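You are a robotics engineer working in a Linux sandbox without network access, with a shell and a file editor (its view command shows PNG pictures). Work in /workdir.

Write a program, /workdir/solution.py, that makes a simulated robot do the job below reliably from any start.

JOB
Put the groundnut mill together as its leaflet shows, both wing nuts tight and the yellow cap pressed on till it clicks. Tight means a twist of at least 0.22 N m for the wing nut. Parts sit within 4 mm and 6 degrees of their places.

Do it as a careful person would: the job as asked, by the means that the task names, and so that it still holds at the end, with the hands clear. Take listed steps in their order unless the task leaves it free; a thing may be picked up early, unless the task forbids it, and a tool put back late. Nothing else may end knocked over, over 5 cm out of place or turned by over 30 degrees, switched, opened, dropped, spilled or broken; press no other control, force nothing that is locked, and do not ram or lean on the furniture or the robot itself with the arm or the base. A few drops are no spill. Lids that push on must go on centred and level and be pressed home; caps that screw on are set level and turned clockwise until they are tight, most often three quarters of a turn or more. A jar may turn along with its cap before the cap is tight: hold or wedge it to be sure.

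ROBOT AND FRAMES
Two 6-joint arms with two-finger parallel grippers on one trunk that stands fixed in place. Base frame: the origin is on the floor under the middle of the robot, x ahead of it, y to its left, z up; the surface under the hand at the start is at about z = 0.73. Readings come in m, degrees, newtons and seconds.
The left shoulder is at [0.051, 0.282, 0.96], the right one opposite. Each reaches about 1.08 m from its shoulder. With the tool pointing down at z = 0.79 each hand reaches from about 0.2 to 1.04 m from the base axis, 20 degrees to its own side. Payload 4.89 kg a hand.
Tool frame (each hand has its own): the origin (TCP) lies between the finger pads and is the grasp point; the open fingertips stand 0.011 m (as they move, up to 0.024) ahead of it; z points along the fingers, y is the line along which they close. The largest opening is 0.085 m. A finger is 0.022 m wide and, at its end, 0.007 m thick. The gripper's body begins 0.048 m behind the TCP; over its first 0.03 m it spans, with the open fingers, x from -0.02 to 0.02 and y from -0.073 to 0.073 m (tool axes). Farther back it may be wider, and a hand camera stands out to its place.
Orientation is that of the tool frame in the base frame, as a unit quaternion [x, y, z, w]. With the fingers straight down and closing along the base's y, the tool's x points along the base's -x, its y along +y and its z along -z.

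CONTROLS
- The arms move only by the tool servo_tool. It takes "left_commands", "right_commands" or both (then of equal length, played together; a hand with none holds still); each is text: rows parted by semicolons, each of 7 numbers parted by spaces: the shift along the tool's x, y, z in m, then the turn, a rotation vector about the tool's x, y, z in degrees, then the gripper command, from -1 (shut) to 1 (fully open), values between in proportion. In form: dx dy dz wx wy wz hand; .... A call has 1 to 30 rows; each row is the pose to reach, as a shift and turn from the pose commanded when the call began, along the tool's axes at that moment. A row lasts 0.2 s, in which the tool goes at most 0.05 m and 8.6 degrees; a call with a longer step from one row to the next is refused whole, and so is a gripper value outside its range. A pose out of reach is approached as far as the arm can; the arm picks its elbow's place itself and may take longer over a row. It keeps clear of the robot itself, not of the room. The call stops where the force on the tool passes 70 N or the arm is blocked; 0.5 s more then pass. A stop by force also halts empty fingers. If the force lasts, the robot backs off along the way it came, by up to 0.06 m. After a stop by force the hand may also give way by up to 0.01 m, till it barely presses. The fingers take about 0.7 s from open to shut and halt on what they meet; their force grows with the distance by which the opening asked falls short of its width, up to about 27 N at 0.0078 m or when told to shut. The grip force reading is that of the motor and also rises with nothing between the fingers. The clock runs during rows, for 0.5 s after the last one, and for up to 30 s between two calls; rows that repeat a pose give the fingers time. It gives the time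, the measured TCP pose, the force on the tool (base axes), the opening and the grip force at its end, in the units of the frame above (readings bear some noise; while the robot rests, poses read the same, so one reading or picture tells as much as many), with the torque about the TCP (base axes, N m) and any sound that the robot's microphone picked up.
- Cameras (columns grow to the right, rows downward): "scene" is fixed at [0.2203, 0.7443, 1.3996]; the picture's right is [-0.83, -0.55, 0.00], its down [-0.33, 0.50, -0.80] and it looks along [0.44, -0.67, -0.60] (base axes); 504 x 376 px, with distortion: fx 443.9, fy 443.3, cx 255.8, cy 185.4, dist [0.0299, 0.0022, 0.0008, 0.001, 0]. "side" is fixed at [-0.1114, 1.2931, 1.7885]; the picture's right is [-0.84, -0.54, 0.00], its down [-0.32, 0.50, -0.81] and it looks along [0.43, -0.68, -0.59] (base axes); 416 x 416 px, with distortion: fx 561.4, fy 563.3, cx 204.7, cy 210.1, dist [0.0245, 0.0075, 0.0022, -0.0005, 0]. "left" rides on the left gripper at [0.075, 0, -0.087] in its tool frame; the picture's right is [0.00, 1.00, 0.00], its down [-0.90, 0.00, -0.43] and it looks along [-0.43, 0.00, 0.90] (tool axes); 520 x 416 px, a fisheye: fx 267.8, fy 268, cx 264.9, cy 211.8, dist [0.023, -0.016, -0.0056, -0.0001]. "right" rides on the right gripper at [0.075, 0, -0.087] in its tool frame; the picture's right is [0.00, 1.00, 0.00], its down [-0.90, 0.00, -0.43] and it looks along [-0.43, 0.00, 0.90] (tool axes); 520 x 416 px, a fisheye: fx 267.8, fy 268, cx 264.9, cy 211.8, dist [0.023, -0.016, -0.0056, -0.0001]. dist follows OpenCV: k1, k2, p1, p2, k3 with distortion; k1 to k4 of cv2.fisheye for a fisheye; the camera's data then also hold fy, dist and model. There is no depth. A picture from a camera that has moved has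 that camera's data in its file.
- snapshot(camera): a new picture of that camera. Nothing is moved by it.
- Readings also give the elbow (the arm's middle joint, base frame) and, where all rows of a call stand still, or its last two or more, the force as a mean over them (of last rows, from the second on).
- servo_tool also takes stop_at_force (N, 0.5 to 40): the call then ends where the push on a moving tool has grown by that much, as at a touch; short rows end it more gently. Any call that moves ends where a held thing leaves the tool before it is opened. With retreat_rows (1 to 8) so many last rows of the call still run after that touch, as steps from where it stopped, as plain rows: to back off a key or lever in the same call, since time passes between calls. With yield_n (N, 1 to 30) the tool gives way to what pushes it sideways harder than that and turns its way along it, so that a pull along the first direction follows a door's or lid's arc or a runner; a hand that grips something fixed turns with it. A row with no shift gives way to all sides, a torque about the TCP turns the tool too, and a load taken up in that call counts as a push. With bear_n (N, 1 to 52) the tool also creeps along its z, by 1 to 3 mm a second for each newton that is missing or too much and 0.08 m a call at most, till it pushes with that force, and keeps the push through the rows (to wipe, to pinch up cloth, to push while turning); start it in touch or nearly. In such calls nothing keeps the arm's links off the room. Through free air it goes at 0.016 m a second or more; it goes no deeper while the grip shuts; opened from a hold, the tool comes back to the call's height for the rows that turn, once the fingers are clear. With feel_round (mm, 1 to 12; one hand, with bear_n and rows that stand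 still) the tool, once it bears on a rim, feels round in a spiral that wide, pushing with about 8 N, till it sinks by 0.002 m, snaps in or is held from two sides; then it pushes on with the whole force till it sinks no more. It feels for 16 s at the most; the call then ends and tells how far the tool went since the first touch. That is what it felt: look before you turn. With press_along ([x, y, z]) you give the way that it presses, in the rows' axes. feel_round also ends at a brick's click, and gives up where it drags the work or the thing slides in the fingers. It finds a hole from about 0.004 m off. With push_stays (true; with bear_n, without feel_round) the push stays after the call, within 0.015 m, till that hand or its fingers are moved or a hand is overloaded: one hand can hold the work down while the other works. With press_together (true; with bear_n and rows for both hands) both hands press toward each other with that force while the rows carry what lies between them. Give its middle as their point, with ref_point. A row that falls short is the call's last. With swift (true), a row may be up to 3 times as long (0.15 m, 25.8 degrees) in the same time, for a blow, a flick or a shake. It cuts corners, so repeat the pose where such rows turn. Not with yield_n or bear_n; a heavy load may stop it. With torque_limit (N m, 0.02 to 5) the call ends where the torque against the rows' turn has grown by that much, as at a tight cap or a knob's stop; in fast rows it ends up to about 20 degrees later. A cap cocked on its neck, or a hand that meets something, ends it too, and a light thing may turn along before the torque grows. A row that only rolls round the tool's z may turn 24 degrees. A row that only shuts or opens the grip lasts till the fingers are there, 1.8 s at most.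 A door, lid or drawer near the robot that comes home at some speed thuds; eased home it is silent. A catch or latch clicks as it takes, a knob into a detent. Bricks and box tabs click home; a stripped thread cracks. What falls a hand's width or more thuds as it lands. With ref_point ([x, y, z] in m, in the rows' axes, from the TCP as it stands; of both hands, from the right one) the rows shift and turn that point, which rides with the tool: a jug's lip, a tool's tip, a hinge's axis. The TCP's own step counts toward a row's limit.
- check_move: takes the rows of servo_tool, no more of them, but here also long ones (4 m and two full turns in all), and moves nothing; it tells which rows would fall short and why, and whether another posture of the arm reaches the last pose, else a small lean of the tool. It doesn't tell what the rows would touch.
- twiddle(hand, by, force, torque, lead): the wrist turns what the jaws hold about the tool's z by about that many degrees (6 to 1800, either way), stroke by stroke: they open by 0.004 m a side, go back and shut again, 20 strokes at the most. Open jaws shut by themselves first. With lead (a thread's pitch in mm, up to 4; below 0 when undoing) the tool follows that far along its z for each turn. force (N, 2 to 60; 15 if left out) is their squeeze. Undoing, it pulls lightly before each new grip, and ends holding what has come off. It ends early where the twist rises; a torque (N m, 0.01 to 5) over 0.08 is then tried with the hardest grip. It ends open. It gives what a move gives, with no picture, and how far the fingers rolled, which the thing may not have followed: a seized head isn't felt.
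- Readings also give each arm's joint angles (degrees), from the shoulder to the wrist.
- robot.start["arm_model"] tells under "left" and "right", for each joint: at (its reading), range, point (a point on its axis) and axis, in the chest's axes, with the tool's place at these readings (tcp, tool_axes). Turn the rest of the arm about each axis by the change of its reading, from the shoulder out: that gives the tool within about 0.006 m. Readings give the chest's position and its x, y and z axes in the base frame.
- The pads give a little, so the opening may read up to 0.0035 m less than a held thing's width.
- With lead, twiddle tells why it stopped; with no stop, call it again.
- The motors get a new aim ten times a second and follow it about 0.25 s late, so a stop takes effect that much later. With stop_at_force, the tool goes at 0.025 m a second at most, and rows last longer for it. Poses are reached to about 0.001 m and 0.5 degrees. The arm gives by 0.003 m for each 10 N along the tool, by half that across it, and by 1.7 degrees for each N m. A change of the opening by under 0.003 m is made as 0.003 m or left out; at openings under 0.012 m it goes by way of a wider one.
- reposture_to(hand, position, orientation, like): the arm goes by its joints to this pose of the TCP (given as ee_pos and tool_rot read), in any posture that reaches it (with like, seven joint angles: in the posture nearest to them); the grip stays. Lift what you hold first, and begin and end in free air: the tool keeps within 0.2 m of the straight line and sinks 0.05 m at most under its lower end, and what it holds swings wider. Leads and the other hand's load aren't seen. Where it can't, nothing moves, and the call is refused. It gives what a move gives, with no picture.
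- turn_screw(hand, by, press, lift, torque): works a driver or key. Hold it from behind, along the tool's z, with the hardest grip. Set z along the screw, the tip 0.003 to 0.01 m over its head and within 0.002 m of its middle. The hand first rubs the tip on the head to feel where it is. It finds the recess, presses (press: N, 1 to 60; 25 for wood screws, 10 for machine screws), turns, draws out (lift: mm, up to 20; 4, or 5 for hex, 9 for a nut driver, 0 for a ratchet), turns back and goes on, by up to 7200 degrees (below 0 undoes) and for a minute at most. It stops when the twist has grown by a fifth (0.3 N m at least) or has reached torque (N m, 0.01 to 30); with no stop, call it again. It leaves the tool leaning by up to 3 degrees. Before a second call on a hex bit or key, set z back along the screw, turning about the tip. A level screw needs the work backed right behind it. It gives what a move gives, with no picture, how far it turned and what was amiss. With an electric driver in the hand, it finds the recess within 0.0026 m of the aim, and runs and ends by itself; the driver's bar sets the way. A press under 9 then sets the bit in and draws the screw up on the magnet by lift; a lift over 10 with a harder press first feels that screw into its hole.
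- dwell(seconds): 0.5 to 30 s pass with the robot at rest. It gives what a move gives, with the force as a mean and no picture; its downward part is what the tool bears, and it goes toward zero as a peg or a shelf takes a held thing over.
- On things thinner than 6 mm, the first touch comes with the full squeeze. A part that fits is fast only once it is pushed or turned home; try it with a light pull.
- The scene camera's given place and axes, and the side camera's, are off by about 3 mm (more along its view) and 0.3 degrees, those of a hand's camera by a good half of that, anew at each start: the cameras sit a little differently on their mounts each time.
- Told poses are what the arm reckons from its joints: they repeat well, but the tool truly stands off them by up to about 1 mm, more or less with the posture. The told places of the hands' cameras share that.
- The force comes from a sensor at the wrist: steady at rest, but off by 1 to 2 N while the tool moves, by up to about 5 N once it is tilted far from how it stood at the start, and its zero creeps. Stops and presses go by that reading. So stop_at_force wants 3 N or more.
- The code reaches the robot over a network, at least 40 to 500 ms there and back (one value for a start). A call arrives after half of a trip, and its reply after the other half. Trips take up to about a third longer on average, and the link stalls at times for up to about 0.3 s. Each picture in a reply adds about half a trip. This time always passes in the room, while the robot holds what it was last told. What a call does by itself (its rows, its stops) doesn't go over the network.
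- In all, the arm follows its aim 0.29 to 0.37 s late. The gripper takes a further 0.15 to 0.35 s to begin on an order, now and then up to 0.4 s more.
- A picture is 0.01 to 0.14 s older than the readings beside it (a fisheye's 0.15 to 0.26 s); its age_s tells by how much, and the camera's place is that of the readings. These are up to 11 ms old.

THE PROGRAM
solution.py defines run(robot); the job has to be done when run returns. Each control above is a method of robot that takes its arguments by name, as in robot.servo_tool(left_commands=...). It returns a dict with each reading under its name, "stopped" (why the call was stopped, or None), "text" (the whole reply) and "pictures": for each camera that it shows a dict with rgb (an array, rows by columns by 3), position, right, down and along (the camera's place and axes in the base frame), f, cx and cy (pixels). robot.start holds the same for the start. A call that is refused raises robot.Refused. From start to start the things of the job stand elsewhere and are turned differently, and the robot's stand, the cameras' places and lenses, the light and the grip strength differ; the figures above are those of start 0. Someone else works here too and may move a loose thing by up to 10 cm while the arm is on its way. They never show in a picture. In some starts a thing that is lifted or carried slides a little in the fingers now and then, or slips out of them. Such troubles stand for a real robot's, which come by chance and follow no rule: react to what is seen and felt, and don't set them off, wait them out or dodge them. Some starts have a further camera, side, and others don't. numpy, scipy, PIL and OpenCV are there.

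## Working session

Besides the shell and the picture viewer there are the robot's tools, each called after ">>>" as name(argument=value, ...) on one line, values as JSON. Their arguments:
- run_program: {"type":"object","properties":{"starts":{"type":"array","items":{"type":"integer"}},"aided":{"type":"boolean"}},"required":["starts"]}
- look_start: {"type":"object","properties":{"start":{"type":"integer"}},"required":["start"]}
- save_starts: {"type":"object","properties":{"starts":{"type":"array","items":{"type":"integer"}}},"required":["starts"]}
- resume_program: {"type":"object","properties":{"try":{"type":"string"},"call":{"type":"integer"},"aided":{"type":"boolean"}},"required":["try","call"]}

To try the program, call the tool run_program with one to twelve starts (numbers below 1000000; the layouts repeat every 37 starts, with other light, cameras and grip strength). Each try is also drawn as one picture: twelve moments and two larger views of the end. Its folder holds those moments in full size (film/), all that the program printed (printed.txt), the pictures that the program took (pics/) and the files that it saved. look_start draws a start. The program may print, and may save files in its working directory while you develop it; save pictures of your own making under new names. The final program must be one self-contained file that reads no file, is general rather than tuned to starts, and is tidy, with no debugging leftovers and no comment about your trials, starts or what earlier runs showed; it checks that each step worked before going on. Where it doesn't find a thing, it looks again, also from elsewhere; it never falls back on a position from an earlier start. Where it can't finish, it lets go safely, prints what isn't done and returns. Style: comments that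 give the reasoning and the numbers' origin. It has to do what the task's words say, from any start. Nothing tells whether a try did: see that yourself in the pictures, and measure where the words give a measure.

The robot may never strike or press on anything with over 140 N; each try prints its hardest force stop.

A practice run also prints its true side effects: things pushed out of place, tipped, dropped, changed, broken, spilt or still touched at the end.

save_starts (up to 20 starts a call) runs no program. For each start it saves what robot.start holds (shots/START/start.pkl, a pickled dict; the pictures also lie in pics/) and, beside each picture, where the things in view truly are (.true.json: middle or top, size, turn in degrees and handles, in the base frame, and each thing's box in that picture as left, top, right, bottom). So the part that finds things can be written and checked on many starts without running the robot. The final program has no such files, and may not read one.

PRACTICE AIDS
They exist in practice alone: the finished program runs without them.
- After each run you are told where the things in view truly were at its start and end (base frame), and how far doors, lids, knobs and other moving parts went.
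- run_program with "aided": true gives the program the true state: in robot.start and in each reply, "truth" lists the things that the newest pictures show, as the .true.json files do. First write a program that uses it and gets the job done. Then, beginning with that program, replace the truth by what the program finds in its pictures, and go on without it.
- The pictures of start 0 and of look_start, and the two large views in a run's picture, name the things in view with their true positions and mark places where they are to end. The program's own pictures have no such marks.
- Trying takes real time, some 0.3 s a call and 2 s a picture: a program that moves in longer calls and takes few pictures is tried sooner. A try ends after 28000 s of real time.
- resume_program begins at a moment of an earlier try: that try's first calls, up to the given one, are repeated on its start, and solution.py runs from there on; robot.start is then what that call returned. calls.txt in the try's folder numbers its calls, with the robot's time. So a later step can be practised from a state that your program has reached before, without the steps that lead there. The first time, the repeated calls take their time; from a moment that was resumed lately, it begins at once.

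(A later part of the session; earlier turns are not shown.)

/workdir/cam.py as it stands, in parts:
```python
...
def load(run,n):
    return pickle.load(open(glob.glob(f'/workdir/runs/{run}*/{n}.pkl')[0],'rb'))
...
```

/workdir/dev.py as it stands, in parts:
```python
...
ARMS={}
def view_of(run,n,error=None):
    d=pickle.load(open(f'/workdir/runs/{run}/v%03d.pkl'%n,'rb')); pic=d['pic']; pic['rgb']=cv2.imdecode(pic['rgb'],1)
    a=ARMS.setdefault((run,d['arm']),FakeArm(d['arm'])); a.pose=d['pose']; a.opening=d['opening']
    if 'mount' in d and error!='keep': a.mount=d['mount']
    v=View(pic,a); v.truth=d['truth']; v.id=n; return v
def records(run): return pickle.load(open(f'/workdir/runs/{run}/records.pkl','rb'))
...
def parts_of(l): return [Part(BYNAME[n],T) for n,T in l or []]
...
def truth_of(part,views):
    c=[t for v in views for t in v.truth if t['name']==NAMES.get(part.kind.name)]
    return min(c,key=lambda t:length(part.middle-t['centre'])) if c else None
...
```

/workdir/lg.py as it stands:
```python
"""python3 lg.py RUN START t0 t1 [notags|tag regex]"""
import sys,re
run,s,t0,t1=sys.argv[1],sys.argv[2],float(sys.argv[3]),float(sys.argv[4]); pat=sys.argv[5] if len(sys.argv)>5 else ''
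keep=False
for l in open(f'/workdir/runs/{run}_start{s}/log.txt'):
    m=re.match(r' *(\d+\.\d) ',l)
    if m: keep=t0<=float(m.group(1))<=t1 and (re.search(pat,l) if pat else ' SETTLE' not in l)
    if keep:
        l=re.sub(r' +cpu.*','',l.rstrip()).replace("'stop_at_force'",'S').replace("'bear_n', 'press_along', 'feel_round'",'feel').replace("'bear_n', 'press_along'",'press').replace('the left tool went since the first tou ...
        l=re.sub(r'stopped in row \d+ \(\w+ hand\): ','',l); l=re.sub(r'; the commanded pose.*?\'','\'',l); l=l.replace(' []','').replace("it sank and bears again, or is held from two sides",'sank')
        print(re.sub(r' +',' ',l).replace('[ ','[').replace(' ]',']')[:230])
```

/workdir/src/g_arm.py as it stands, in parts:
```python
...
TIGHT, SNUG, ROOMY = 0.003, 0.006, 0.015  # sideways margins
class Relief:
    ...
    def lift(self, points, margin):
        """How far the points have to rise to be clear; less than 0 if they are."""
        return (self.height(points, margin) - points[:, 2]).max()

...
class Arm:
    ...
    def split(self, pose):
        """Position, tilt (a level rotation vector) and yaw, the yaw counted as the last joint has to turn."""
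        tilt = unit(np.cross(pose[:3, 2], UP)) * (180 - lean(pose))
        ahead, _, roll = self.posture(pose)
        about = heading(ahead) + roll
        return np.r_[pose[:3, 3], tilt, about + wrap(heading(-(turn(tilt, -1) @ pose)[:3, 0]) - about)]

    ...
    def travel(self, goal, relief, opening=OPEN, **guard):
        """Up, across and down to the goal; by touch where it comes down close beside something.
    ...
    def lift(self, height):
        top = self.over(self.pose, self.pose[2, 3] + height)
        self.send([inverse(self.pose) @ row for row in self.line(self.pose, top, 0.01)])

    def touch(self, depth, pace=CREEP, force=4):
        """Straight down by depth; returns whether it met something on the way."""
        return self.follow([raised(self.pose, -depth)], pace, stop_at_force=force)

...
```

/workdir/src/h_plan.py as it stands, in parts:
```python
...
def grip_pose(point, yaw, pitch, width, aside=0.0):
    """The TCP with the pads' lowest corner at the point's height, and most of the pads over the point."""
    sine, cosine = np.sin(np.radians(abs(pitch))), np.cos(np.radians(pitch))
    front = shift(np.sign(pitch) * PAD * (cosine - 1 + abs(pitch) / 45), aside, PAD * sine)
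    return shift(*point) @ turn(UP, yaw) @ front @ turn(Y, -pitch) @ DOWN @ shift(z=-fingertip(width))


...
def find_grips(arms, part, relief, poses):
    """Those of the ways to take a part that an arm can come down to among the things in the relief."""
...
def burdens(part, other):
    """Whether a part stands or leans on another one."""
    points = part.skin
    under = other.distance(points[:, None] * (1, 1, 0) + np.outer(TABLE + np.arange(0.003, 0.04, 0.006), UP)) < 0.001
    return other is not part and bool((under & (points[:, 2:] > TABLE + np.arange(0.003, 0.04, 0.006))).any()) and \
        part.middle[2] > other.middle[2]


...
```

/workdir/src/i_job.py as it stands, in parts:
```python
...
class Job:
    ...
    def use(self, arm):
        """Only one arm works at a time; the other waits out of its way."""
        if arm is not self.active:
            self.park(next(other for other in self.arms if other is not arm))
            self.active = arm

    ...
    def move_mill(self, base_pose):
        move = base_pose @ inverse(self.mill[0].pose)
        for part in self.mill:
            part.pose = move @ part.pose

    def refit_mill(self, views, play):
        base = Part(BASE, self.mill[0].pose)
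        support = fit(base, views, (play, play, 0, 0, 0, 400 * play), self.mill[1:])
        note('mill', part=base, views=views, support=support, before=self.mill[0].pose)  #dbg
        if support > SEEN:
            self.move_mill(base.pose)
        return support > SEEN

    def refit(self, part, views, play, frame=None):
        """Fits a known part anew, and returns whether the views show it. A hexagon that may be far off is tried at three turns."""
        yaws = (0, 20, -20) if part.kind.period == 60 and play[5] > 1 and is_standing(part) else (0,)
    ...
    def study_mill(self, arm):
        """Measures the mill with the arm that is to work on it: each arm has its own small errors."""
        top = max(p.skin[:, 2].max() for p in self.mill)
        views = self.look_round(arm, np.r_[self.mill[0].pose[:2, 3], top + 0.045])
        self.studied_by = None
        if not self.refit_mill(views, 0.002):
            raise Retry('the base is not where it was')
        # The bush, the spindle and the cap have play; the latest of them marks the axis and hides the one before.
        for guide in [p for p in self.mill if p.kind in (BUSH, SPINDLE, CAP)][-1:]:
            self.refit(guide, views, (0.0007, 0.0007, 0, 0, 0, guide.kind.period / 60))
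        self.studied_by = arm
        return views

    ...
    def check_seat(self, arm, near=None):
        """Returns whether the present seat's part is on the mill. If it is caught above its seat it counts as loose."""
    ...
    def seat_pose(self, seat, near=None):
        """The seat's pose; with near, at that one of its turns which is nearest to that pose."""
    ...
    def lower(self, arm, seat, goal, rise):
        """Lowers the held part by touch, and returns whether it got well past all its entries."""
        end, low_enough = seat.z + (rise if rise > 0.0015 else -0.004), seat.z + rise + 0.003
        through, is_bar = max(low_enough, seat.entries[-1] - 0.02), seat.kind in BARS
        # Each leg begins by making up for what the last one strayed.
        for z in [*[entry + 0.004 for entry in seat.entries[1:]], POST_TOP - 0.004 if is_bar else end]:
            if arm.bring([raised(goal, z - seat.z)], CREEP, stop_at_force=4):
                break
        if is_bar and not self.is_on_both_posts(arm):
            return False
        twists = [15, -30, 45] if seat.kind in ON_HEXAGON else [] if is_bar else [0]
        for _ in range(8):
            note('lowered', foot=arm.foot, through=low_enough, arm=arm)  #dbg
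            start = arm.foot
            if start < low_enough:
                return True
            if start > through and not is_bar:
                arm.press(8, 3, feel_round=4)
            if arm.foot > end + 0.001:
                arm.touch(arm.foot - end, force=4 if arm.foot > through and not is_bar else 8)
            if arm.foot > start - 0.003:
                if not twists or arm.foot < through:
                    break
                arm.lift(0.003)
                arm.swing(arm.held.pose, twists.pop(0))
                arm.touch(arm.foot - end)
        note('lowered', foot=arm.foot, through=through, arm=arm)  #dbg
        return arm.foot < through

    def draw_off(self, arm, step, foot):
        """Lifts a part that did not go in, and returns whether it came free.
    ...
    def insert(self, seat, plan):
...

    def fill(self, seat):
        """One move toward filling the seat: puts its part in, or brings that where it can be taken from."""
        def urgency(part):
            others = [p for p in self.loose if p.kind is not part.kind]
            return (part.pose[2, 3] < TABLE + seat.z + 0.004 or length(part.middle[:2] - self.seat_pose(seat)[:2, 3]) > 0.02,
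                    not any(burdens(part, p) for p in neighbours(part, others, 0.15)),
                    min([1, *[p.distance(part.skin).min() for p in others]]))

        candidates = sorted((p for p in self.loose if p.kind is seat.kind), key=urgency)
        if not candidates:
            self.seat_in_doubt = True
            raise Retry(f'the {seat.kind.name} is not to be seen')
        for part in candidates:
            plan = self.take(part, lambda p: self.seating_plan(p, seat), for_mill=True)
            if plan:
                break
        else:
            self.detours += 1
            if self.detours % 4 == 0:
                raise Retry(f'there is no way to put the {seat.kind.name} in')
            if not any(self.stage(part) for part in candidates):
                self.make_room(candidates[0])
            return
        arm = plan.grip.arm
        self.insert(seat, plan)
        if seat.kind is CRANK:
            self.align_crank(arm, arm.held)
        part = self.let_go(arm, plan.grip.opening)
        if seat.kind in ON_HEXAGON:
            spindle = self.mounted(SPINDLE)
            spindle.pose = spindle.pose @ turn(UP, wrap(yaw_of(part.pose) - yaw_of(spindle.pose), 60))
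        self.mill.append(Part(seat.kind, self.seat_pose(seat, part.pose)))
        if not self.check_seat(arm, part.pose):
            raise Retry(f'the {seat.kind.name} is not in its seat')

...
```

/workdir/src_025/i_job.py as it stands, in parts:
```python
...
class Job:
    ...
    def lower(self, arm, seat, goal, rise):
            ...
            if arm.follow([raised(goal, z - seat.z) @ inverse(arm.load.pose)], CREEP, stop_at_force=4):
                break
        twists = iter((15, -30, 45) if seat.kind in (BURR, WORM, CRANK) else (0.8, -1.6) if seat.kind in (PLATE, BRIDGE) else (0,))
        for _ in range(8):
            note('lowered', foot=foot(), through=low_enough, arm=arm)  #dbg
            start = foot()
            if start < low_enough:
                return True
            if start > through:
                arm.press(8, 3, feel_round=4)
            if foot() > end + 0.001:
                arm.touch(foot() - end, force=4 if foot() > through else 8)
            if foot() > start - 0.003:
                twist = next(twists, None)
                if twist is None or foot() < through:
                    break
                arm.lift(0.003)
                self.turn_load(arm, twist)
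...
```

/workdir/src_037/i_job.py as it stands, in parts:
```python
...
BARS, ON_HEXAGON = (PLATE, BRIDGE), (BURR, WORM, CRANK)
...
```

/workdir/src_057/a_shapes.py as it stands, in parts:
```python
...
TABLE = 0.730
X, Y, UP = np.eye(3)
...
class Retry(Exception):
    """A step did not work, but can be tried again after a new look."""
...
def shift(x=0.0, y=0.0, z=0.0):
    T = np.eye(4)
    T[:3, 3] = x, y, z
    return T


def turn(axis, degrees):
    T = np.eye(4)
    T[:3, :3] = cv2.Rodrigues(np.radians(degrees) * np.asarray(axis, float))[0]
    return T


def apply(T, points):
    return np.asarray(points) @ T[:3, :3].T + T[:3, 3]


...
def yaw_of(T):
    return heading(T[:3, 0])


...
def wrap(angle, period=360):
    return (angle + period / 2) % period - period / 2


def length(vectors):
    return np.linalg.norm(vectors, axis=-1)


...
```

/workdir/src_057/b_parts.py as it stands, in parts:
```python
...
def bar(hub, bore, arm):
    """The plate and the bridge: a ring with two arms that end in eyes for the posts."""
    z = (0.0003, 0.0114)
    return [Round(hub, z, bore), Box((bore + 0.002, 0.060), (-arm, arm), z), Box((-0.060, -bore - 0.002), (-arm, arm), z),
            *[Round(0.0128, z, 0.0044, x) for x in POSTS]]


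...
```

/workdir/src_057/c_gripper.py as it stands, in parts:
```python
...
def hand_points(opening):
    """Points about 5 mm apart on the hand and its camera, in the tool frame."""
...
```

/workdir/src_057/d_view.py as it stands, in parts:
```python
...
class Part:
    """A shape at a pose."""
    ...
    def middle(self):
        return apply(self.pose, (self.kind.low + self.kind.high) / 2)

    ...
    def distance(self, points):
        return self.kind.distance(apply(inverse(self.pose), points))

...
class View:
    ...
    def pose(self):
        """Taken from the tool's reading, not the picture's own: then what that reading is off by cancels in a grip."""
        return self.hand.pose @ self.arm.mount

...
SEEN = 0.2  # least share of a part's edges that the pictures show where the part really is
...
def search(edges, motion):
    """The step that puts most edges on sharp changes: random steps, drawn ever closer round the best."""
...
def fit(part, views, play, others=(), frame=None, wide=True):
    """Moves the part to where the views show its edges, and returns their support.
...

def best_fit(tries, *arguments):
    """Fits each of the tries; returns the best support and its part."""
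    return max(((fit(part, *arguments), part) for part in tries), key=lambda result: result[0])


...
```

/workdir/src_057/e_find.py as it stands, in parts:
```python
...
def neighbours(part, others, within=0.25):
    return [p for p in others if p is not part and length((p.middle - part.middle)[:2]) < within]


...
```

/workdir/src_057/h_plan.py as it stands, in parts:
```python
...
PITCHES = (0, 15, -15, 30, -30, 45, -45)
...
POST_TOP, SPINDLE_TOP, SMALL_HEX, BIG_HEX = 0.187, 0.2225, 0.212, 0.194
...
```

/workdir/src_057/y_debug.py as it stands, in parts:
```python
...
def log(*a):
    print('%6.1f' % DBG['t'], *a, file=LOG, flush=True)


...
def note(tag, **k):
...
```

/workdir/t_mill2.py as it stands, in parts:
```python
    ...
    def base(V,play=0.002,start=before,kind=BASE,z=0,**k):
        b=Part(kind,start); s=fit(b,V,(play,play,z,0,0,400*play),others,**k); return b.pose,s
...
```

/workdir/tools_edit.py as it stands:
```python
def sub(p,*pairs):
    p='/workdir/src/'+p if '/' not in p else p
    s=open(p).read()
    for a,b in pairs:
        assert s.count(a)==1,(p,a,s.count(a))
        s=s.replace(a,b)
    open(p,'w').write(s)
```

```bash
cd /workdir; cat > t_g.py <<'EOF'
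from dev import *
def even(part,views,play,others):
    alone=[Part(part.kind,part.pose) for v in views]
    for p,v in zip(alone,views): fit(p,[v],play,others)
    part.pose=shift(*np.mean([p.middle for p in alone],0)-part.middle)@part.pose@turn(UP,np.mean([wrap(yaw_of(p.pose)-yaw_of(part.pose)) for p in alone]))
res=[]
for run in sys.argv[2:]:
    for r in records(run):
        if r['tag']!='refit' or len(r['views'])!=2: continue
        V=[view_of(run,n) for n in r['views']]; mill=parts_of(r['mill']); p=parts_of([r['part']])[0]; t=truth_of(p,V)
        if t is None or r['support']<0.2 or t['tilt']>3: continue
        others=[m for m in mill if m.kind is not p.kind]
        e=lambda p: np.r_[(p.middle[:2]-t['centre'][:2])*1000,wrap(yaw_of(p.pose)-t['yaw'],p.kind.period or 1e-6)]
        o=dict(now=e(p)); even(p,V,(0.0007,0.0007,0,0,0,p.kind.period/60),others); o['avg2']=e(p)
        res.append(dict(run=run,t=r['t'],arm=V[0].arm.name,kind=p.kind.name,n=len(mill),**o))
    ARMS.clear()
pickle.dump(res,open(sys.argv[1],'wb'))
EOF
python3 t_g.py m0.pkl $(sed -n '1~2p' o1.txt) & python3 t_g.py m1.pkl $(sed -n '2~2p' o1.txt); wait; python3 - <<'EOF'
import pickle,numpy as np,collections
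np.set_printoptions(precision=2,suppress=True,linewidth=200)
R=pickle.load(open('/workdir/m0.pkl','rb'))+pickle.load(open('/workdir/m1.pkl','rb'))
for kind,lo,hi in (('bush',0,20),('spindle',0,9),('spindle',10,12),('spindle',13,15),('spindle',16,20),('cap',0,20)):
  for k in ('now','avg2'):
    E=np.array([r[k] for r in R if r['kind']==kind and lo<=r['n']<=hi]); d=np.hypot(*E[:,:2].T)
    print(kind,lo,hi,k,len(E),E.mean(0),E.std(0),(d>1.8).sum(),d.max().round(1))
EOF
```

```text
bush 0 20 now 85 [ 0.08 -0.03 -0.  ] [0.49 0.61 0.  ] 0 1.6
bush 0 20 avg2 85 [-0.06  0.08 -0.  ] [0.45 0.6  0.  ] 0 1.6
spindle 0 9 now 201 [0.05 0.05 0.98] [0.4  0.63 3.79] 1 1.8
spindle 0 9 avg2 201 [0.03 0.18 0.87] [0.4  0.54 3.55] 1 1.9
spindle 10 12 now 120 [0.01 0.09 2.31] [0.37 0.69 1.98] 1 1.9
spindle 10 12 avg2 120 [-0.03  0.21  1.97] [0.37 0.58 1.81] 1 1.8
spindle 13 15 now 164 [-0.06  0.04  2.34] [0.41 0.64 1.8 ] 2 1.9
spindle 13 15 avg2 164 [-0.09  0.12  2.14] [0.41 0.55 1.75] 0 1.8
spindle 16 20 now 28 [ 0.05 -0.11 -0.01] [0.49 0.68 1.11] 1 1.8
spindle 16 20 avg2 28 [ 0.06  0.06 -0.05] [0.45 0.6  1.14] 0 1.8Traceback (most recent call last):
  File "<stdin>", line 6, in <module>
IndexError: too many indices for array: array is 1-dimensional, but 2 were indexed
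```

```bash
cd /workdir; python3 - <<'EOF'
import re,glob
for f in sorted(glob.glob('runs/0[45][0-9]*/log.txt')):
    seat=None; out={}
    for l in open(f):
        m=re.search(r'STEP \d+ \w+ (\d+)',l)
        if m: seat=int(m[1])
        if seat in (7,11):
            m=re.search(r'LOWERED +foot (\S+)',l)
            if m: out.setdefault(seat,[]).append(m[1][2:5])
            if 'NUDGE' in l: out.setdefault(seat,[]).append('N')
            if 'does not go' in l: out.setdefault(seat,[]).append('X')
    s={k:' '.join(v) for k,v in out.items() if len(v)>2}
    if s: print(f.split('/')[1],s)
EOF
```

```text
040_start370 {7: 'N N X N N N N N N N N'}
041_start408 {7: 'N 179 125', 11: 'N N 180 155'}
043_start429 {7: '180 166 165'}
050_start423 {7: 'N 179 143'}
050_start433 {11: 'N N 180 155'}
051_start437 {7: 'N 18 125'}
051_start439 {11: 'N N 18 155'}
052_start444 {11: 'N 179 155'}
052_start446 {7: '180 150 145'}
052_start464 {11: 'N 180 155'}
057_start450 {11: '181 169 169 N 182 172 172 N X N'}
057_start456 {7: 'N 180 132 126', 11: 'N 179 155'}
```

```bash
cd /workdir; cat > e1.py <<'EOF'
from tools_edit import sub
sub('d_view.py',
('''def best_fit(tries, *arguments):''','''def even_out(part, views, play, others):
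    """Puts a standing part at the mean of where each view alone shows it: a joint fit sides with one of two views that disagree."""
    alone = [Part(part.kind, part.pose) for _ in views]
    for seen, view in zip(alone, views):
        fit(seen, [view], play, others)
    part.pose = part.pose @ turn(UP, np.mean([wrap(yaw_of(seen.pose) - yaw_of(part.pose)) for seen in alone]))
    part.pose[:2, 3] = np.mean([seen.pose[:2, 3] for seen in alone], axis=0)


def best_fit(tries, *arguments):'''))
sub('i_job.py',
('''        note('mill', part=base, views=views, support=support, before=self.mill[0].pose)  #dbg
        if support > SEEN:
            self.move_mill(base.pose)
''','''        if support > SEEN:
            even_out(base, views, (0.001, 0.001, 0, 0, 0, 0.4), self.mill[1:])
        note('mill', part=base, views=views, support=support, before=self.mill[0].pose)  #dbg
        if support > SEEN:  #dbg
            self.move_mill(base.pose)
'''),
('''            self.refit(guide, views, (0.0007, 0.0007, 0, 0, 0, guide.kind.period / 60))
''','''            play = 0.0007, 0.0007, 0, 0, 0, guide.kind.period / 60
            if self.refit(guide, views, play):
                even_out(guide, views, play, neighbours(guide, self.mill))
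'''),
('''        through, is_bar = max(low_enough, seat.entries[-1] - 0.02), seat.kind in BARS
''','''        is_bar = seat.kind in BARS
        through = POST_TOP if is_bar else max(low_enough, seat.entries[-1] - 0.02)
'''),
('''        twists = [15, -30, 45] if seat.kind in ON_HEXAGON else [] if is_bar else [0]
''','''        twists = [15, -30, 45] if seat.kind in ON_HEXAGON else [0]
'''),
('''            if start > through and not is_bar:
''','''            if start > through:
'''),
('''force=4 if arm.foot > through and not is_bar else 8)''','''force=4 if arm.foot > through else 8)'''),
('''    def fill(self, seat):
        """One move toward filling the seat: puts its part in, or brings that where it can be taken from."""
        def urgency(part):
            others = [p for p in self.loose if p.kind is not part.kind]
            return (part.pose[2, 3] < TABLE + seat.z + 0.004 or length(part.middle[:2] - self.seat_pose(seat)[:2, 3]) > 0.02,
                    not any(burdens(part, p) for p in neighbours(part, others, 0.15)),
                    min([1, *[p.distance(part.skin).min() for p in others]]))

''','''    def is_caught(self, part):
        """Whether a loose part hangs above the present seat."""
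        offset = (part.pose - self.seat_pose(self.seat))[:3, 3]
        return part.kind is self.seat.kind and offset[2] > 0.004 and length(offset[:2]) < 0.02

    def ease_down(self, bar):
        """Presses on the upper end of a bar that is wedged on the posts, and returns whether it slid home. A pull would lock it."""
        spot = max(apply(bar.pose, [(x, 0, bar.kind.height) for x in (-0.046, 0.046)]), key=lambda point: point[2])
        poses = [grip_pose(spot + 0.008 * UP, yaw_of(bar.pose) + yaw, pitch, 0.0) for yaw in (0, 180) for pitch in PITCHES]
        relief = self.relief(bar)
        grip = min(find_grips(self.arms, bar, relief, [(pose, bar.pose, 0.0, 0.0) for pose in poses]), key=lambda g: g.cost, default=None)
        if grip is None:
            return False
        self.use(grip.arm)
        grip.arm.travel(grip.pose, self.relief(), 0.0)
        self.loose.remove(bar)
        self.seat_in_doubt = True
        room = -relief.lift(apply(grip.pose, hand_points(0.0)), TIGHT)
        grip.arm.touch(min(room, spot[2] - TABLE - self.seat.z - bar.kind.height + 0.008), force=14)
        if not self.check_seat(grip.arm, bar.pose):
            raise Retry(f'the {bar.kind.name} is not in its seat')
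        return len(self.mill) > self.done + 1

    def fill(self, seat):
        """One move toward filling the seat: puts its part in, or brings that where it can be taken from."""
        def urgency(part):
            others = [p for p in self.loose if p.kind is not part.kind]
            return (not self.is_caught(part), not any(burdens(part, p) for p in neighbours(part, others, 0.15)),
                    min([1, *[p.distance(part.skin).min() for p in others]]))

        if seat.kind in BARS and any(self.ease_down(bar) for bar in list(filter(self.is_caught, self.loose))):
            return
'''),
('''        arm = plan.grip.arm
        self.insert(seat, plan)
''','''        arm = plan.grip.arm
        if self.is_caught(part) and not self.draw_off(arm, np.zeros(3), seat.entries[0] + 0.008):
            raise Retry(f'the {seat.kind.name} is stuck')
        self.insert(seat, plan)
'''))
EOF
python3 e1.py; python3 build.py resume 057_start450 435 stop 12; cat build.py | head -40
```

```text
2416 lines
"""python3 build.py [final] [resume RUN CALL] [patch FILE]: joins src/ into solution.py"""
import glob,sys,pickle,base64,zlib
A=sys.argv
final='final' in A
text=''.join(open(f).read() for f in sorted(glob.glob('/workdir/src/*.py')) if not (final and 'y_debug' in f))
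if final: text=''.join(l for l in text.splitlines(True) if not l.rstrip().endswith('#dbg'))
if 'resume' in A:
    k=A.index('resume'); state=pickle.load(open(f'/workdir/runs/{A[k+1]}/states.pkl','rb'))[int(A[k+2])]
    import cv2
    first=A[A.index('first')+1] if 'first' in A else A[k+1]
    f=[r for r in pickle.load(open(f'/workdir/runs/{first}/records.pkl','rb')) if r['tag']=='found'][0]
    ds=[pickle.load(open(f'/workdir/runs/{first}/v%03d.pkl'%n,'rb')) for n in [r for r in pickle.load(open(f'/workdir/runs/{first}/records.pkl','rb')) if r['tag']=='survey'][0]['views'][::2]]
    for d in ds: d['pic']['rgb']=cv2.imencode('.jpg',cv2.imdecode(d['pic']['rgb'],1),[cv2.IMWRITE_JPEG_QUALITY,90])[1]; d['truth']=None
    state['first']=ds,f['mill']+f['loose']
    text+='\nimport base64, zlib\nRESUME = pickle.loads(zlib.decompress(base64.b64decode(%r)))\n'%base64.b64encode(zlib.compress(pickle.dumps(state)))
if 'stop' in A: text+='\nSTOP_AT = %s\n'%A[A.index('stop')+1]
if 'patch' in A: text+='\n'+open(A[A.index('patch')+1]).read()
compile(text,'solution.py','exec'); open('/workdir/solution.py','w').write(text); print(len(text.splitlines()),'lines')
```

>>> resume_program(try="runs/057_start450", call=435, aided=true)

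```text
start 450: the program ran to its end; ended at 1215 s after 61 calls; force stops 0; side effects: none; picture: runs/058_start450/film.png
truly, at the start (base frame, m): mill base middle [0.855, 0.003, 0.823], turned -95.0 degrees; paste pan middle [0.875, 0.27, 0.747], turned 75.0 degrees; spindle bush middle [0.623, 0.298, 0.748], turned -92.0 degrees; mill spindle middle [0.85, -0.18, 0.843], turned -90.0 degrees; grinding burr middle [0.628, 0.197, 0.737], turned 2.0 degrees; feed worm middle [0.567, 0.302, 0.75], turned 148.0 degrees; post spacer middle [0.581, 0.125, 0.762], turned -58.0 degrees; post spacer middle [0.658, -0.005, 0.774], turned -150.0 degrees; post spacer middle [0.936, -0.23, 0.762], turned 169.0 degrees; post spacer middle [0.762, -0.09, 0.762], turned -132.0 degrees; grinding plate middle [0.681, -0.023, 0.736], turned -83.0 degrees; mill hopper middle [0.735, 0.267, 0.76], turned 83.0 degrees; mill bridge middle [0.6, 0.025, 0.736], turned -90.0 degrees; mill crank middle [0.653, -0.198, 0.759], turned -179.0 degrees; wing nut middle [0.962, 0.133, 0.739], turned 7.0 degrees; wing nut middle [0.599, -0.116, 0.739], turned 59.0 degrees
truly, at the end (base frame, m): mill base middle [0.855, 0.003, 0.823], turned -95.0 degrees; paste pan middle [0.855, 0.003, 0.761], turned 55.0 degrees; spindle bush middle [0.856, 0.003, 0.767], turned -113.0 degrees; mill spindle middle [0.855, 0.003, 0.852], turned -95.0 degrees; grinding burr middle [0.855, 0.003, 0.798], turned -34.0 degrees; feed worm middle [0.856, 0.003, 0.826], turned 146.0 degrees; post spacer middle [0.849, -0.064, 0.853], turned -65.0 degrees; post spacer middle [0.849, -0.064, 0.776], turned -158.0 degrees; post spacer middle [0.861, 0.072, 0.853], turned -175.0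 degrees; post spacer middle [0.862, 0.071, 0.776], turned -132.0 degrees; grinding plate middle [0.856, 0.003, 0.814], turned -95.0 degrees; mill hopper middle [0.855, 0.003, 0.841], turned 62.0 degrees; mill bridge middle [0.855, 0.004, 0.891], turned -95.0 degrees; mill crank middle [0.653, -0.198, 0.759], turned -179.0 degrees; wing nut middle [0.962, 0.133, 0.739], turned 7.0 degrees; wing nut middle [0.599, -0.116, 0.739], turned 59.0 degrees
Trying again: the bridge is stuck.
Trying again: the left hand met something.
Trying again: the bridge is stuck.
Trying again: the left hand met something.
Not done, because test ends. Still to mount: wing nut, wing nut, crank, cap
```

```bash
cd /workdir; python3 lg.py 058 450 1070 1220 | cut -c1-200
```

```text
1072.9 STEP 435 advance 11 bridge
1075.5 . 436 r 5 [0.8223 -0.0142 1.0229] roll -94.7 tilt 0.1 w 0.0850 F [-0.3, 0.0, -0.5] tw 0.01
1082.4 . 437 r 30 [0.4491 -0.4993 1.0805] roll 30.9 tilt 0.1 w 0.0850 F [-0.4, 0.4, 0.0] tw 0.00
1090.4 . 438 l 30 [0.8598 0.0502 1.0345] roll -82.7 tilt 15.1 w 0.0000 F [-0.9, 0.7, -0.1] tw -0.02
1092.5 . 439 l 6 [0.8598 0.0503 0.9523] roll -82.7 tilt 15.1 w 0.0000 F [-0.8, 0.9, 0.0] tw -0.01
1094.4 . 440 l 12 [0.8599 0.0501 0.9496] roll -82.6 tilt 15.0 w 0.0000 F [-1.7, 0.9, 1.6] tw -0.02 [S] ['F']
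1096.4 . 441 l 5 [0.8596 0.0503 0.9962] roll -82.8 tilt 15.0 w 0.0000 F [-0.6, 0.2, -0.6] tw -0.00
1098.8 . 442 l 7 [0.8264 0.0162 0.9969] roll -84.7 tilt 0.3 w 0.0850 F [0.4, 0.8, -0.2] tw -0.01
1102.6 . 444 l 11 [0.8265 0.0162 0.9967] roll 94.9 tilt 0.1 w 0.0850 F [0.2, 1.2, 0.2] tw -0.02
1102.6 MILL base [0.8555 0.0033 0.8232] sup 0.31 moved [2.8 1.2 0.] rot [0. 0. -0.2] ERR [0.5 0.3 0.2] yaw 0.1 tilt 0/0.0 [120, 121]
1102.6 REFIT spindle [0.8551 0.0024 0.8514] sup 0.25 moved [-2.8 -0.5 0.] rot [0. 0. 0.6] ERR [0.1 -0.6 -0.6] yaw 2.1 tilt 0/0.0 [120, 121]
1102.6 SEATED bridge [0.8561 0.0021 0.8973] sup 0.29 moved [0.6 -1.2 6.4] rot [0. 0. -1.1] ERR [1.1 0.1 -12.7] yaw -1.0 tilt 9/0.0 colour 0.6911 [120, 121]
1102.6 SEATED bridge [0.8551 0.0022 0.9094] sup 0.51 moved [-0.4 -1.1 18.6] rot [8.4 -3.5 -0.5] ERR [0.1 0.2 -0.6] yaw -0.2 tilt 9/9.1 colour 0.6934 [120, 121]
1102.6 PLAN bridge [0.8551 0.0022 0.9094] left cost 1.9/3.1 tilt 7->15 roll 102->100 rise 0.000 goal [0.8555 0.0033 0.885]
1106.8 . 446 l 6 [0.8535 0.0014 0.9953] roll 102.0 tilt 7.1 w 0.0441 F [0.0, 0.5, -0.3] tw -0.02
1108.5 . 447 l 4 [0.8543 0.0023 0.9665] roll 101.9 tilt 6.7 w 0.0441 F [-0.1, 0.6, 0.3] tw -0.02
1108.5 REFIT bridge [0.8555 0.0022 0.9094] sup 0.58 moved [0.4 0. -0.] rot [0. -0. 0.2] ERR [0.5 0.2 -0.6] yaw -0.1 tilt 9/9.1 [122]
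1111.0 . 449 l 6 [0.8539 0.0013 0.966] roll 102.6 tilt 6.6 w 0.0441 F [-0.5, 0.6, 0.0] tw -0.04
1113.8 . 450 l 9 [0.8543 0.0021 0.9308] roll 102.5 tilt 7.0 w 0.0441 F [0.0, 0.5, 0.1] tw -0.03 [S]
1116.2 . 451 l 4 [0.8541 0.0021 0.9308] roll 102.3 tilt 7.0 w 0.0316 F [0.2, 1.1, 0.3] tw -0.06
1118.3 . 452 l 24 [0.8557 0.0042 0.9323] roll 100.7 tilt 12.4 w 0.0316 F [-0.9, -0.2, -3.5] tw -0.01 [S] ['F']
1118.3 RETRY why the bridge is stuck
1118.3 STEP 452 recover 11 bridge
1120.0 . 453 l 6 [0.8554 0.004 0.9334] roll 100.7 tilt 12.3 w 0.0316 F [-0.5, 1.8, -5.8] tw 0.01 [S] ['F']
1121.5 . 454 l 30 [0.8552 0.0041 0.9318] roll 100.9 tilt 12.2 w 0.0316 F [-1.1, 0.7, -1.4] tw -0.08 [S] ['F']
1123.6 . 455 l 4 [0.8552 0.0041 0.9318] roll 100.9 tilt 12.2 w 0.0460 F [-0.8, 0.0, 0.0] tw -0.02
1125.2 . 456 l 3 [0.8554 0.0043 0.9565] roll 100.9 tilt 12.2 w 0.0460 F [-0.4, -0.1, -0.6] tw 0.00
1125.2 RETRY why the left hand met something
1125.2 STEP 456 recover 11 bridge
1127.1 . 457 l 5 [0.8543 0.0036 0.9972] roll 100.9 tilt 12.2 w 0.0460 F [-0.7, 0.9, -0.6] tw 0.01
1129.4 . 458 l 7 [0.8249 0.0197 0.9965] roll 84.9 tilt 0.2 w 0.0850 F [-0.3, 0.2, -0.4] tw -0.01
1133.0 . 460 l 11 [0.8251 0.0201 0.9966] roll -95.2 tilt 0.0 w 0.0850 F [0.4, 0.8, -0.1] tw -0.02
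1133.0 MILL base [0.8552 0.003 0.8232] sup 0.30 moved [-0.3 -0.3 0.] rot [0. 0. -0.1] ERR [0.2 0. 0.2] yaw -0.0 tilt 0/0.0 [123, 124]
1133.0 REFIT spindle [0.8548 0.0023 0.8514] sup 0.21 moved [0.2 0. 0.] rot [0. 0. -0.6] ERR [-0.2 -0.7 -0.6] yaw 1.5 tilt 0/0.0 [123, 124]
1133.0 SEATED bridge [0.8545 0.0019 0.8973] sup 0.28 moved [-0.7 -1.1 6.4] rot [0. 0. 0.1] ERR [-0.5 -0.1 -12.7] yaw 0.0 tilt 9/0.0 colour 0.6578 [123, 124]
1133.0 SEATED bridge [0.855 0.002 0.9096] sup 0.49 moved [-0.2 -1. 18.8] rot [8.2 -4.2 -0.6] ERR [-0. -0. -0.4] yaw -0.4 tilt 9/9.2 colour 0.702 [123, 124]
1133.0 STEP 461 advance 11 bridge
1138.0 . 462 l 8 [0.8593 0.0486 0.9976] roll -83.2 tilt 15.1 w 0.0000 F [-0.7, 0.3, 0.2] tw 0.00
1139.8 . 463 l 4 [0.8589 0.0501 0.955] roll -83.3 tilt 15.0 w 0.0000 F [-0.4, 0.7, -0.2] tw -0.00
1141.9 . 464 l 14 [0.859 0.0502 0.9497] roll -83.2 tilt 15.0 w 0.0000 F [-1.4, 0.2, 1.7] tw -0.03 [S] ['F']
1144.0 . 465 l 5 [0.8589 0.0495 0.9962] roll -83.3 tilt 15.0 w 0.0000 F [0.2, 1.0, -1.1] tw -0.01
1146.3 . 466 l 7 [0.8248 0.0196 0.9965] roll -85.2 tilt 0.2 w 0.0850 F [-0.2, 0.4, 0.6] tw -0.02
1149.9 . 468 l 11 [0.8248 0.0193 0.9967] roll 94.9 tilt 0.2 w 0.0850 F [0.4, 0.9, -0.3] tw -0.02
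1149.9 MILL base [0.856 0.0035 0.8232] sup 0.30 moved [0.9 0.5 0.] rot [0. 0. 0.2] ERR [1. 0.5 0.2] yaw 0.2 tilt 0/0.0 [125, 126]
1149.9 REFIT spindle [0.8553 0.0023 0.8514] sup 0.24 moved [-0.3 -0.8 0.] rot [0. 0. 0.1] ERR [0.3 -0.7 -0.6] yaw 1.3 tilt 0/0.0 [125, 126]
1149.9 SEATED bridge [0.8561 0.0018 0.8972] sup 0.29 moved [0. -1.7 6.3] rot [0. 0. -1.2] ERR [1.1 -0.2 -12.8] yaw -1.0 tilt 9/0.0 colour 0.6843 [125, 126]
1149.9 SEATED bridge [0.8553 0.0023 0.9096] sup 0.48 moved [-0.8 -1.2 18.8] rot [8. -4.5 -0.8] ERR [0.3 0.3 -0.4] yaw -0.3 tilt 9/9.2 colour 0.6996 [125, 126]
1149.9 PLAN bridge [0.8553 0.0023 0.9096] left cost 1.7/3.0 tilt 8->15 roll 102->100 rise 0.000 goal [0.856 0.0035 0.885]
1154.3 . 470 l 6 [0.8535 0.0022 0.997] roll 101.8 tilt 7.3 w 0.0445 F [-0.1, 0.3, -0.3] tw -0.03
1156.0 . 471 l 4 [0.8535 0.0023 0.9662] roll 101.8 tilt 7.3 w 0.0445 F [-0.6, 0.0, 0.0] tw -0.03
1156.0 REFIT bridge [0.8555 0.0022 0.9096] sup 0.59 moved [0.2 -0.1 0.] rot [0. -0. 0.2] ERR [0.5 0.2 -0.4] yaw -0.1 tilt 9/9.2 [127]
1158.6 . 473 l 6 [0.8544 0.0011 0.9658] roll 101.8 tilt 7.8 w 0.0445 F [-0.2, 0.7, 0.3] tw -0.02
1161.3 . 474 l 9 [0.8542 0.0025 0.9315] roll 102.2 tilt 8.1 w 0.0445 F [0.0, 0.4, -0.1] tw -0.03 [S]
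1163.7 . 475 l 4 [0.8536 0.0011 0.9319] roll 102.4 tilt 7.8 w 0.0320 F [-1.3, -2.1, 1.8] tw -0.04
1165.9 . 476 l 24 [0.8552 0.0042 0.9324] roll 100.5 tilt 14.3 w 0.0316 F [-0.9, -2.1, -2.8] tw 0.03 [S] ['F']
1165.9 RETRY why the bridge is stuck
1165.9 STEP 476 recover 11 bridge
1167.7 . 477 l 6 [0.8556 0.0043 0.9337] roll 100.2 tilt 15.0 w 0.0316 F [-1.8, -1.5, -3.8] tw 0.03 [S] ['F']
1169.0 . 478 l 30 [0.8555 0.0047 0.9326] roll 100.2 tilt 15.4 w 0.0316 F [-2.4, -3.3, -2.0] tw -0.02 [S] ['F']
1172.4 . 479 l 4 [0.8555 0.0047 0.9326] roll 100.2 tilt 15.4 w 0.0460 F [-0.6, 0.1, -0.1] tw -0.01
1173.9 . 480 l 3 [0.8564 0.006 0.957] roll 100.2 tilt 15.0 w 0.0460 F [-0.6, 0.0, 0.2] tw 0.00
1173.9 RETRY why the left hand met something
1173.9 STEP 480 recover 11 bridge
1175.8 . 481 l 5 [0.8556 0.0063 0.9971] roll 100.2 tilt 15.0 w 0.0460 F [-0.4, 0.6, -0.5] tw -0.01
1179.0 . 482 l 8 [0.8259 0.0193 0.9973] roll 85.2 tilt 0.2 w 0.0850 F [0.0, 0.8, -0.3] tw -0.01
1182.5 . 484 l 11 [0.8258 0.0194 0.9973] roll -94.5 tilt 0.3 w 0.0850 F [0.3, -0.2, -0.1] tw -0.02
1182.5 MILL base [0.8553 0.0032 0.8232] sup 0.32 moved [-0.7 -0.2 0.] rot [0. 0. -0.3] ERR [0.3 0.2 0.2] yaw -0.1 tilt 0/0.0 [128, 129]
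1182.5 REFIT spindle [0.8548 0.0024 0.8514] sup 0.21 moved [0.3 0.1 0.] rot [0. 0. -0.4] ERR [-0.2 -0.6 -0.6] yaw 0.9 tilt 0/0.0 [128, 129]
1182.5 SEATED bridge [0.8549 0.0023 0.8985] sup 0.30 moved [-0.4 -0.9 7.7] rot [0. 0. 0.] ERR [-0.1 0.3 -11.5] yaw -0.1 tilt 9/0.0 colour 0.6731 [128, 129]
1182.5 SEATED bridge [0.8551 0.0022 0.9094] sup 0.52 moved [-0.2 -1.1 18.5] rot [8.5 -2.8 -0.3] ERR [0.1 0.2 -0.6] yaw -0.2 tilt 9/8.9 colour 0.7065 [128, 129]
1182.5 STEP 485 advance 11 bridge
1190.4 . 486 l 23 [0.8538 0.0445 0.9971] roll 67.3 tilt 12.9 w 0.0000 F [-1.1, 0.6, 0.0] tw -0.01
1192.7 . 487 l 7 [0.8594 0.0501 0.9967] roll 96.8 tilt 15.1 w 0.0000 F [-0.4, 0.6, -0.1] tw -0.02
1194.5 . 488 l 4 [0.8591 0.0493 0.9558] roll 96.8 tilt 15.1 w 0.0000 F [-0.4, 0.9, 0.2] tw -0.01
1196.7 . 489 l 14 [0.8591 0.0495 0.9485] roll 96.9 tilt 15.0 w 0.0000 F [-0.8, 0.5, -0.5] tw -0.00 [S] ['F']
1198.7 . 490 l 5 [0.859 0.0493 0.9976] roll 97.0 tilt 14.9 w 0.0000 F [-0.7, 1.1, -0.5] tw 0.00
1201.4 . 491 l 8 [0.8251 0.0191 0.9965] roll 85.1 tilt 0.1 w 0.0850 F [0.1, 0.3, 0.3] tw -0.01
1205.0 . 493 l 11 [0.8251 0.019 0.9964] roll -94.6 tilt 0.2 w 0.0850 F [-0.2, 0.4, -0.2] tw -0.01
1205.0 MILL base [0.8556 0.0029 0.8232] sup 0.32 moved [0.2 -0.3 0.] rot [0. 0. 0.] ERR [0.6 -0.1 0.2] yaw -0.1 tilt 0/0.0 [130, 131]
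1205.0 REFIT spindle [0.8553 0.0028 0.8514] sup 0.18 moved [0.2 0.5 0.] rot [0. 0. -0.6] ERR [0.3 -0.2 -0.6] yaw -0.0 tilt 0/0.0 [130, 131]
1205.0 SEATED bridge [0.8552 0.0034 0.8918] sup 0.45 moved [-0.4 0.5 0.9] rot [0. 0. 0.1] ERR [0.2 -0.6 0.8] yaw 0.0 tilt 0/0.0 colour 0.6379 [130, 131]
1207.8 . 495 l 5 [0.8243 0.019 1.0225] roll -94.5 tilt 0.2 w 0.0850 F [-0.2, 0.3, -0.4] tw 0.00
1214.7 . 496 l 30 [0.4528 0.5021 1.0799] roll -31.8 tilt 0.1 w 0.0850 F [0.2, 0.0, 0.1] tw -0.02
1214.7 END 173 MB
```

```bash
cd /workdir; cat > e1.py <<'EOF'
from tools_edit import sub
sub('i_job.py',('bar.kind.height + 0.008), force=14)','bar.kind.height + 0.008), force=32)'))
EOF
python3 e1.py; python3 build.py resume 057_start450 435 stop 12
```

```text
2416 lines
```

>>> resume_program(try="runs/057_start450", call=435, aided=true)

```text
start 450: the program ran to its end; ended at 1115 s after 12 calls; force stops 0; side effects: none; picture: runs/059_start450/film.png
truly, at the start (base frame, m): mill base middle [0.855, 0.003, 0.823], turned -95.0 degrees; paste pan middle [0.875, 0.27, 0.747], turned 75.0 degrees; spindle bush middle [0.623, 0.298, 0.748], turned -92.0 degrees; mill spindle middle [0.85, -0.18, 0.843], turned -90.0 degrees; grinding burr middle [0.628, 0.197, 0.737], turned 2.0 degrees; feed worm middle [0.567, 0.302, 0.75], turned 148.0 degrees; post spacer middle [0.581, 0.125, 0.762], turned -58.0 degrees; post spacer middle [0.658, -0.005, 0.774], turned -150.0 degrees; post spacer middle [0.936, -0.23, 0.762], turned 169.0 degrees; post spacer middle [0.762, -0.09, 0.762], turned -132.0 degrees; grinding plate middle [0.681, -0.023, 0.736], turned -83.0 degrees; mill hopper middle [0.735, 0.267, 0.76], turned 83.0 degrees; mill bridge middle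 [0.6, 0.025, 0.736], turned -90.0 degrees; mill crank middle [0.653, -0.198, 0.759], turned -179.0 degrees; wing nut middle [0.962, 0.133, 0.739], turned 7.0 degrees; wing nut middle [0.599, -0.116, 0.739], turned 59.0 degrees
truly, at the end (base frame, m): mill base middle [0.855, 0.003, 0.823], turned -95.0 degrees; paste pan middle [0.855, 0.003, 0.761], turned 55.0 degrees; mill spindle middle [0.855, 0.003, 0.852], turned -95.0 degrees; grinding burr middle [0.855, 0.003, 0.798], turned -34.0 degrees; feed worm middle [0.856, 0.003, 0.826], turned 146.0 degrees; post spacer middle [0.849, -0.064, 0.853], turned -65.0 degrees; post spacer middle [0.849, -0.064, 0.776], turned -158.0 degrees; post spacer middle [0.861, 0.072, 0.853], turned -175.0 degrees; post spacer middle [0.862, 0.071, 0.776], turned -132.0 degrees; grinding plate middle [0.856, 0.003, 0.814], turned -95.0 degrees; mill hopper middle [0.855, 0.003, 0.841], turned 62.0 degrees; mill bridge middle [0.856, 0.004, 0.891], turned -95.0 degrees; mill crank middle [0.653, -0.198, 0.759], turned -179.0 degrees; wing nut middle [0.962, 0.133, 0.739], turned 7.0 degrees; wing nut middle [0.599, -0.116, 0.739], turned 59.0 degrees; spindle cap middle [0.548, -0.06, 0.739], turned -47.0 degrees
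Not done, because test ends. Still to mount: wing nut, wing nut, crank, cap
```

```bash
cd /workdir; python3 build.py; rm -rf src_060; cp -r src src_060
```

```text
2411 lines
```

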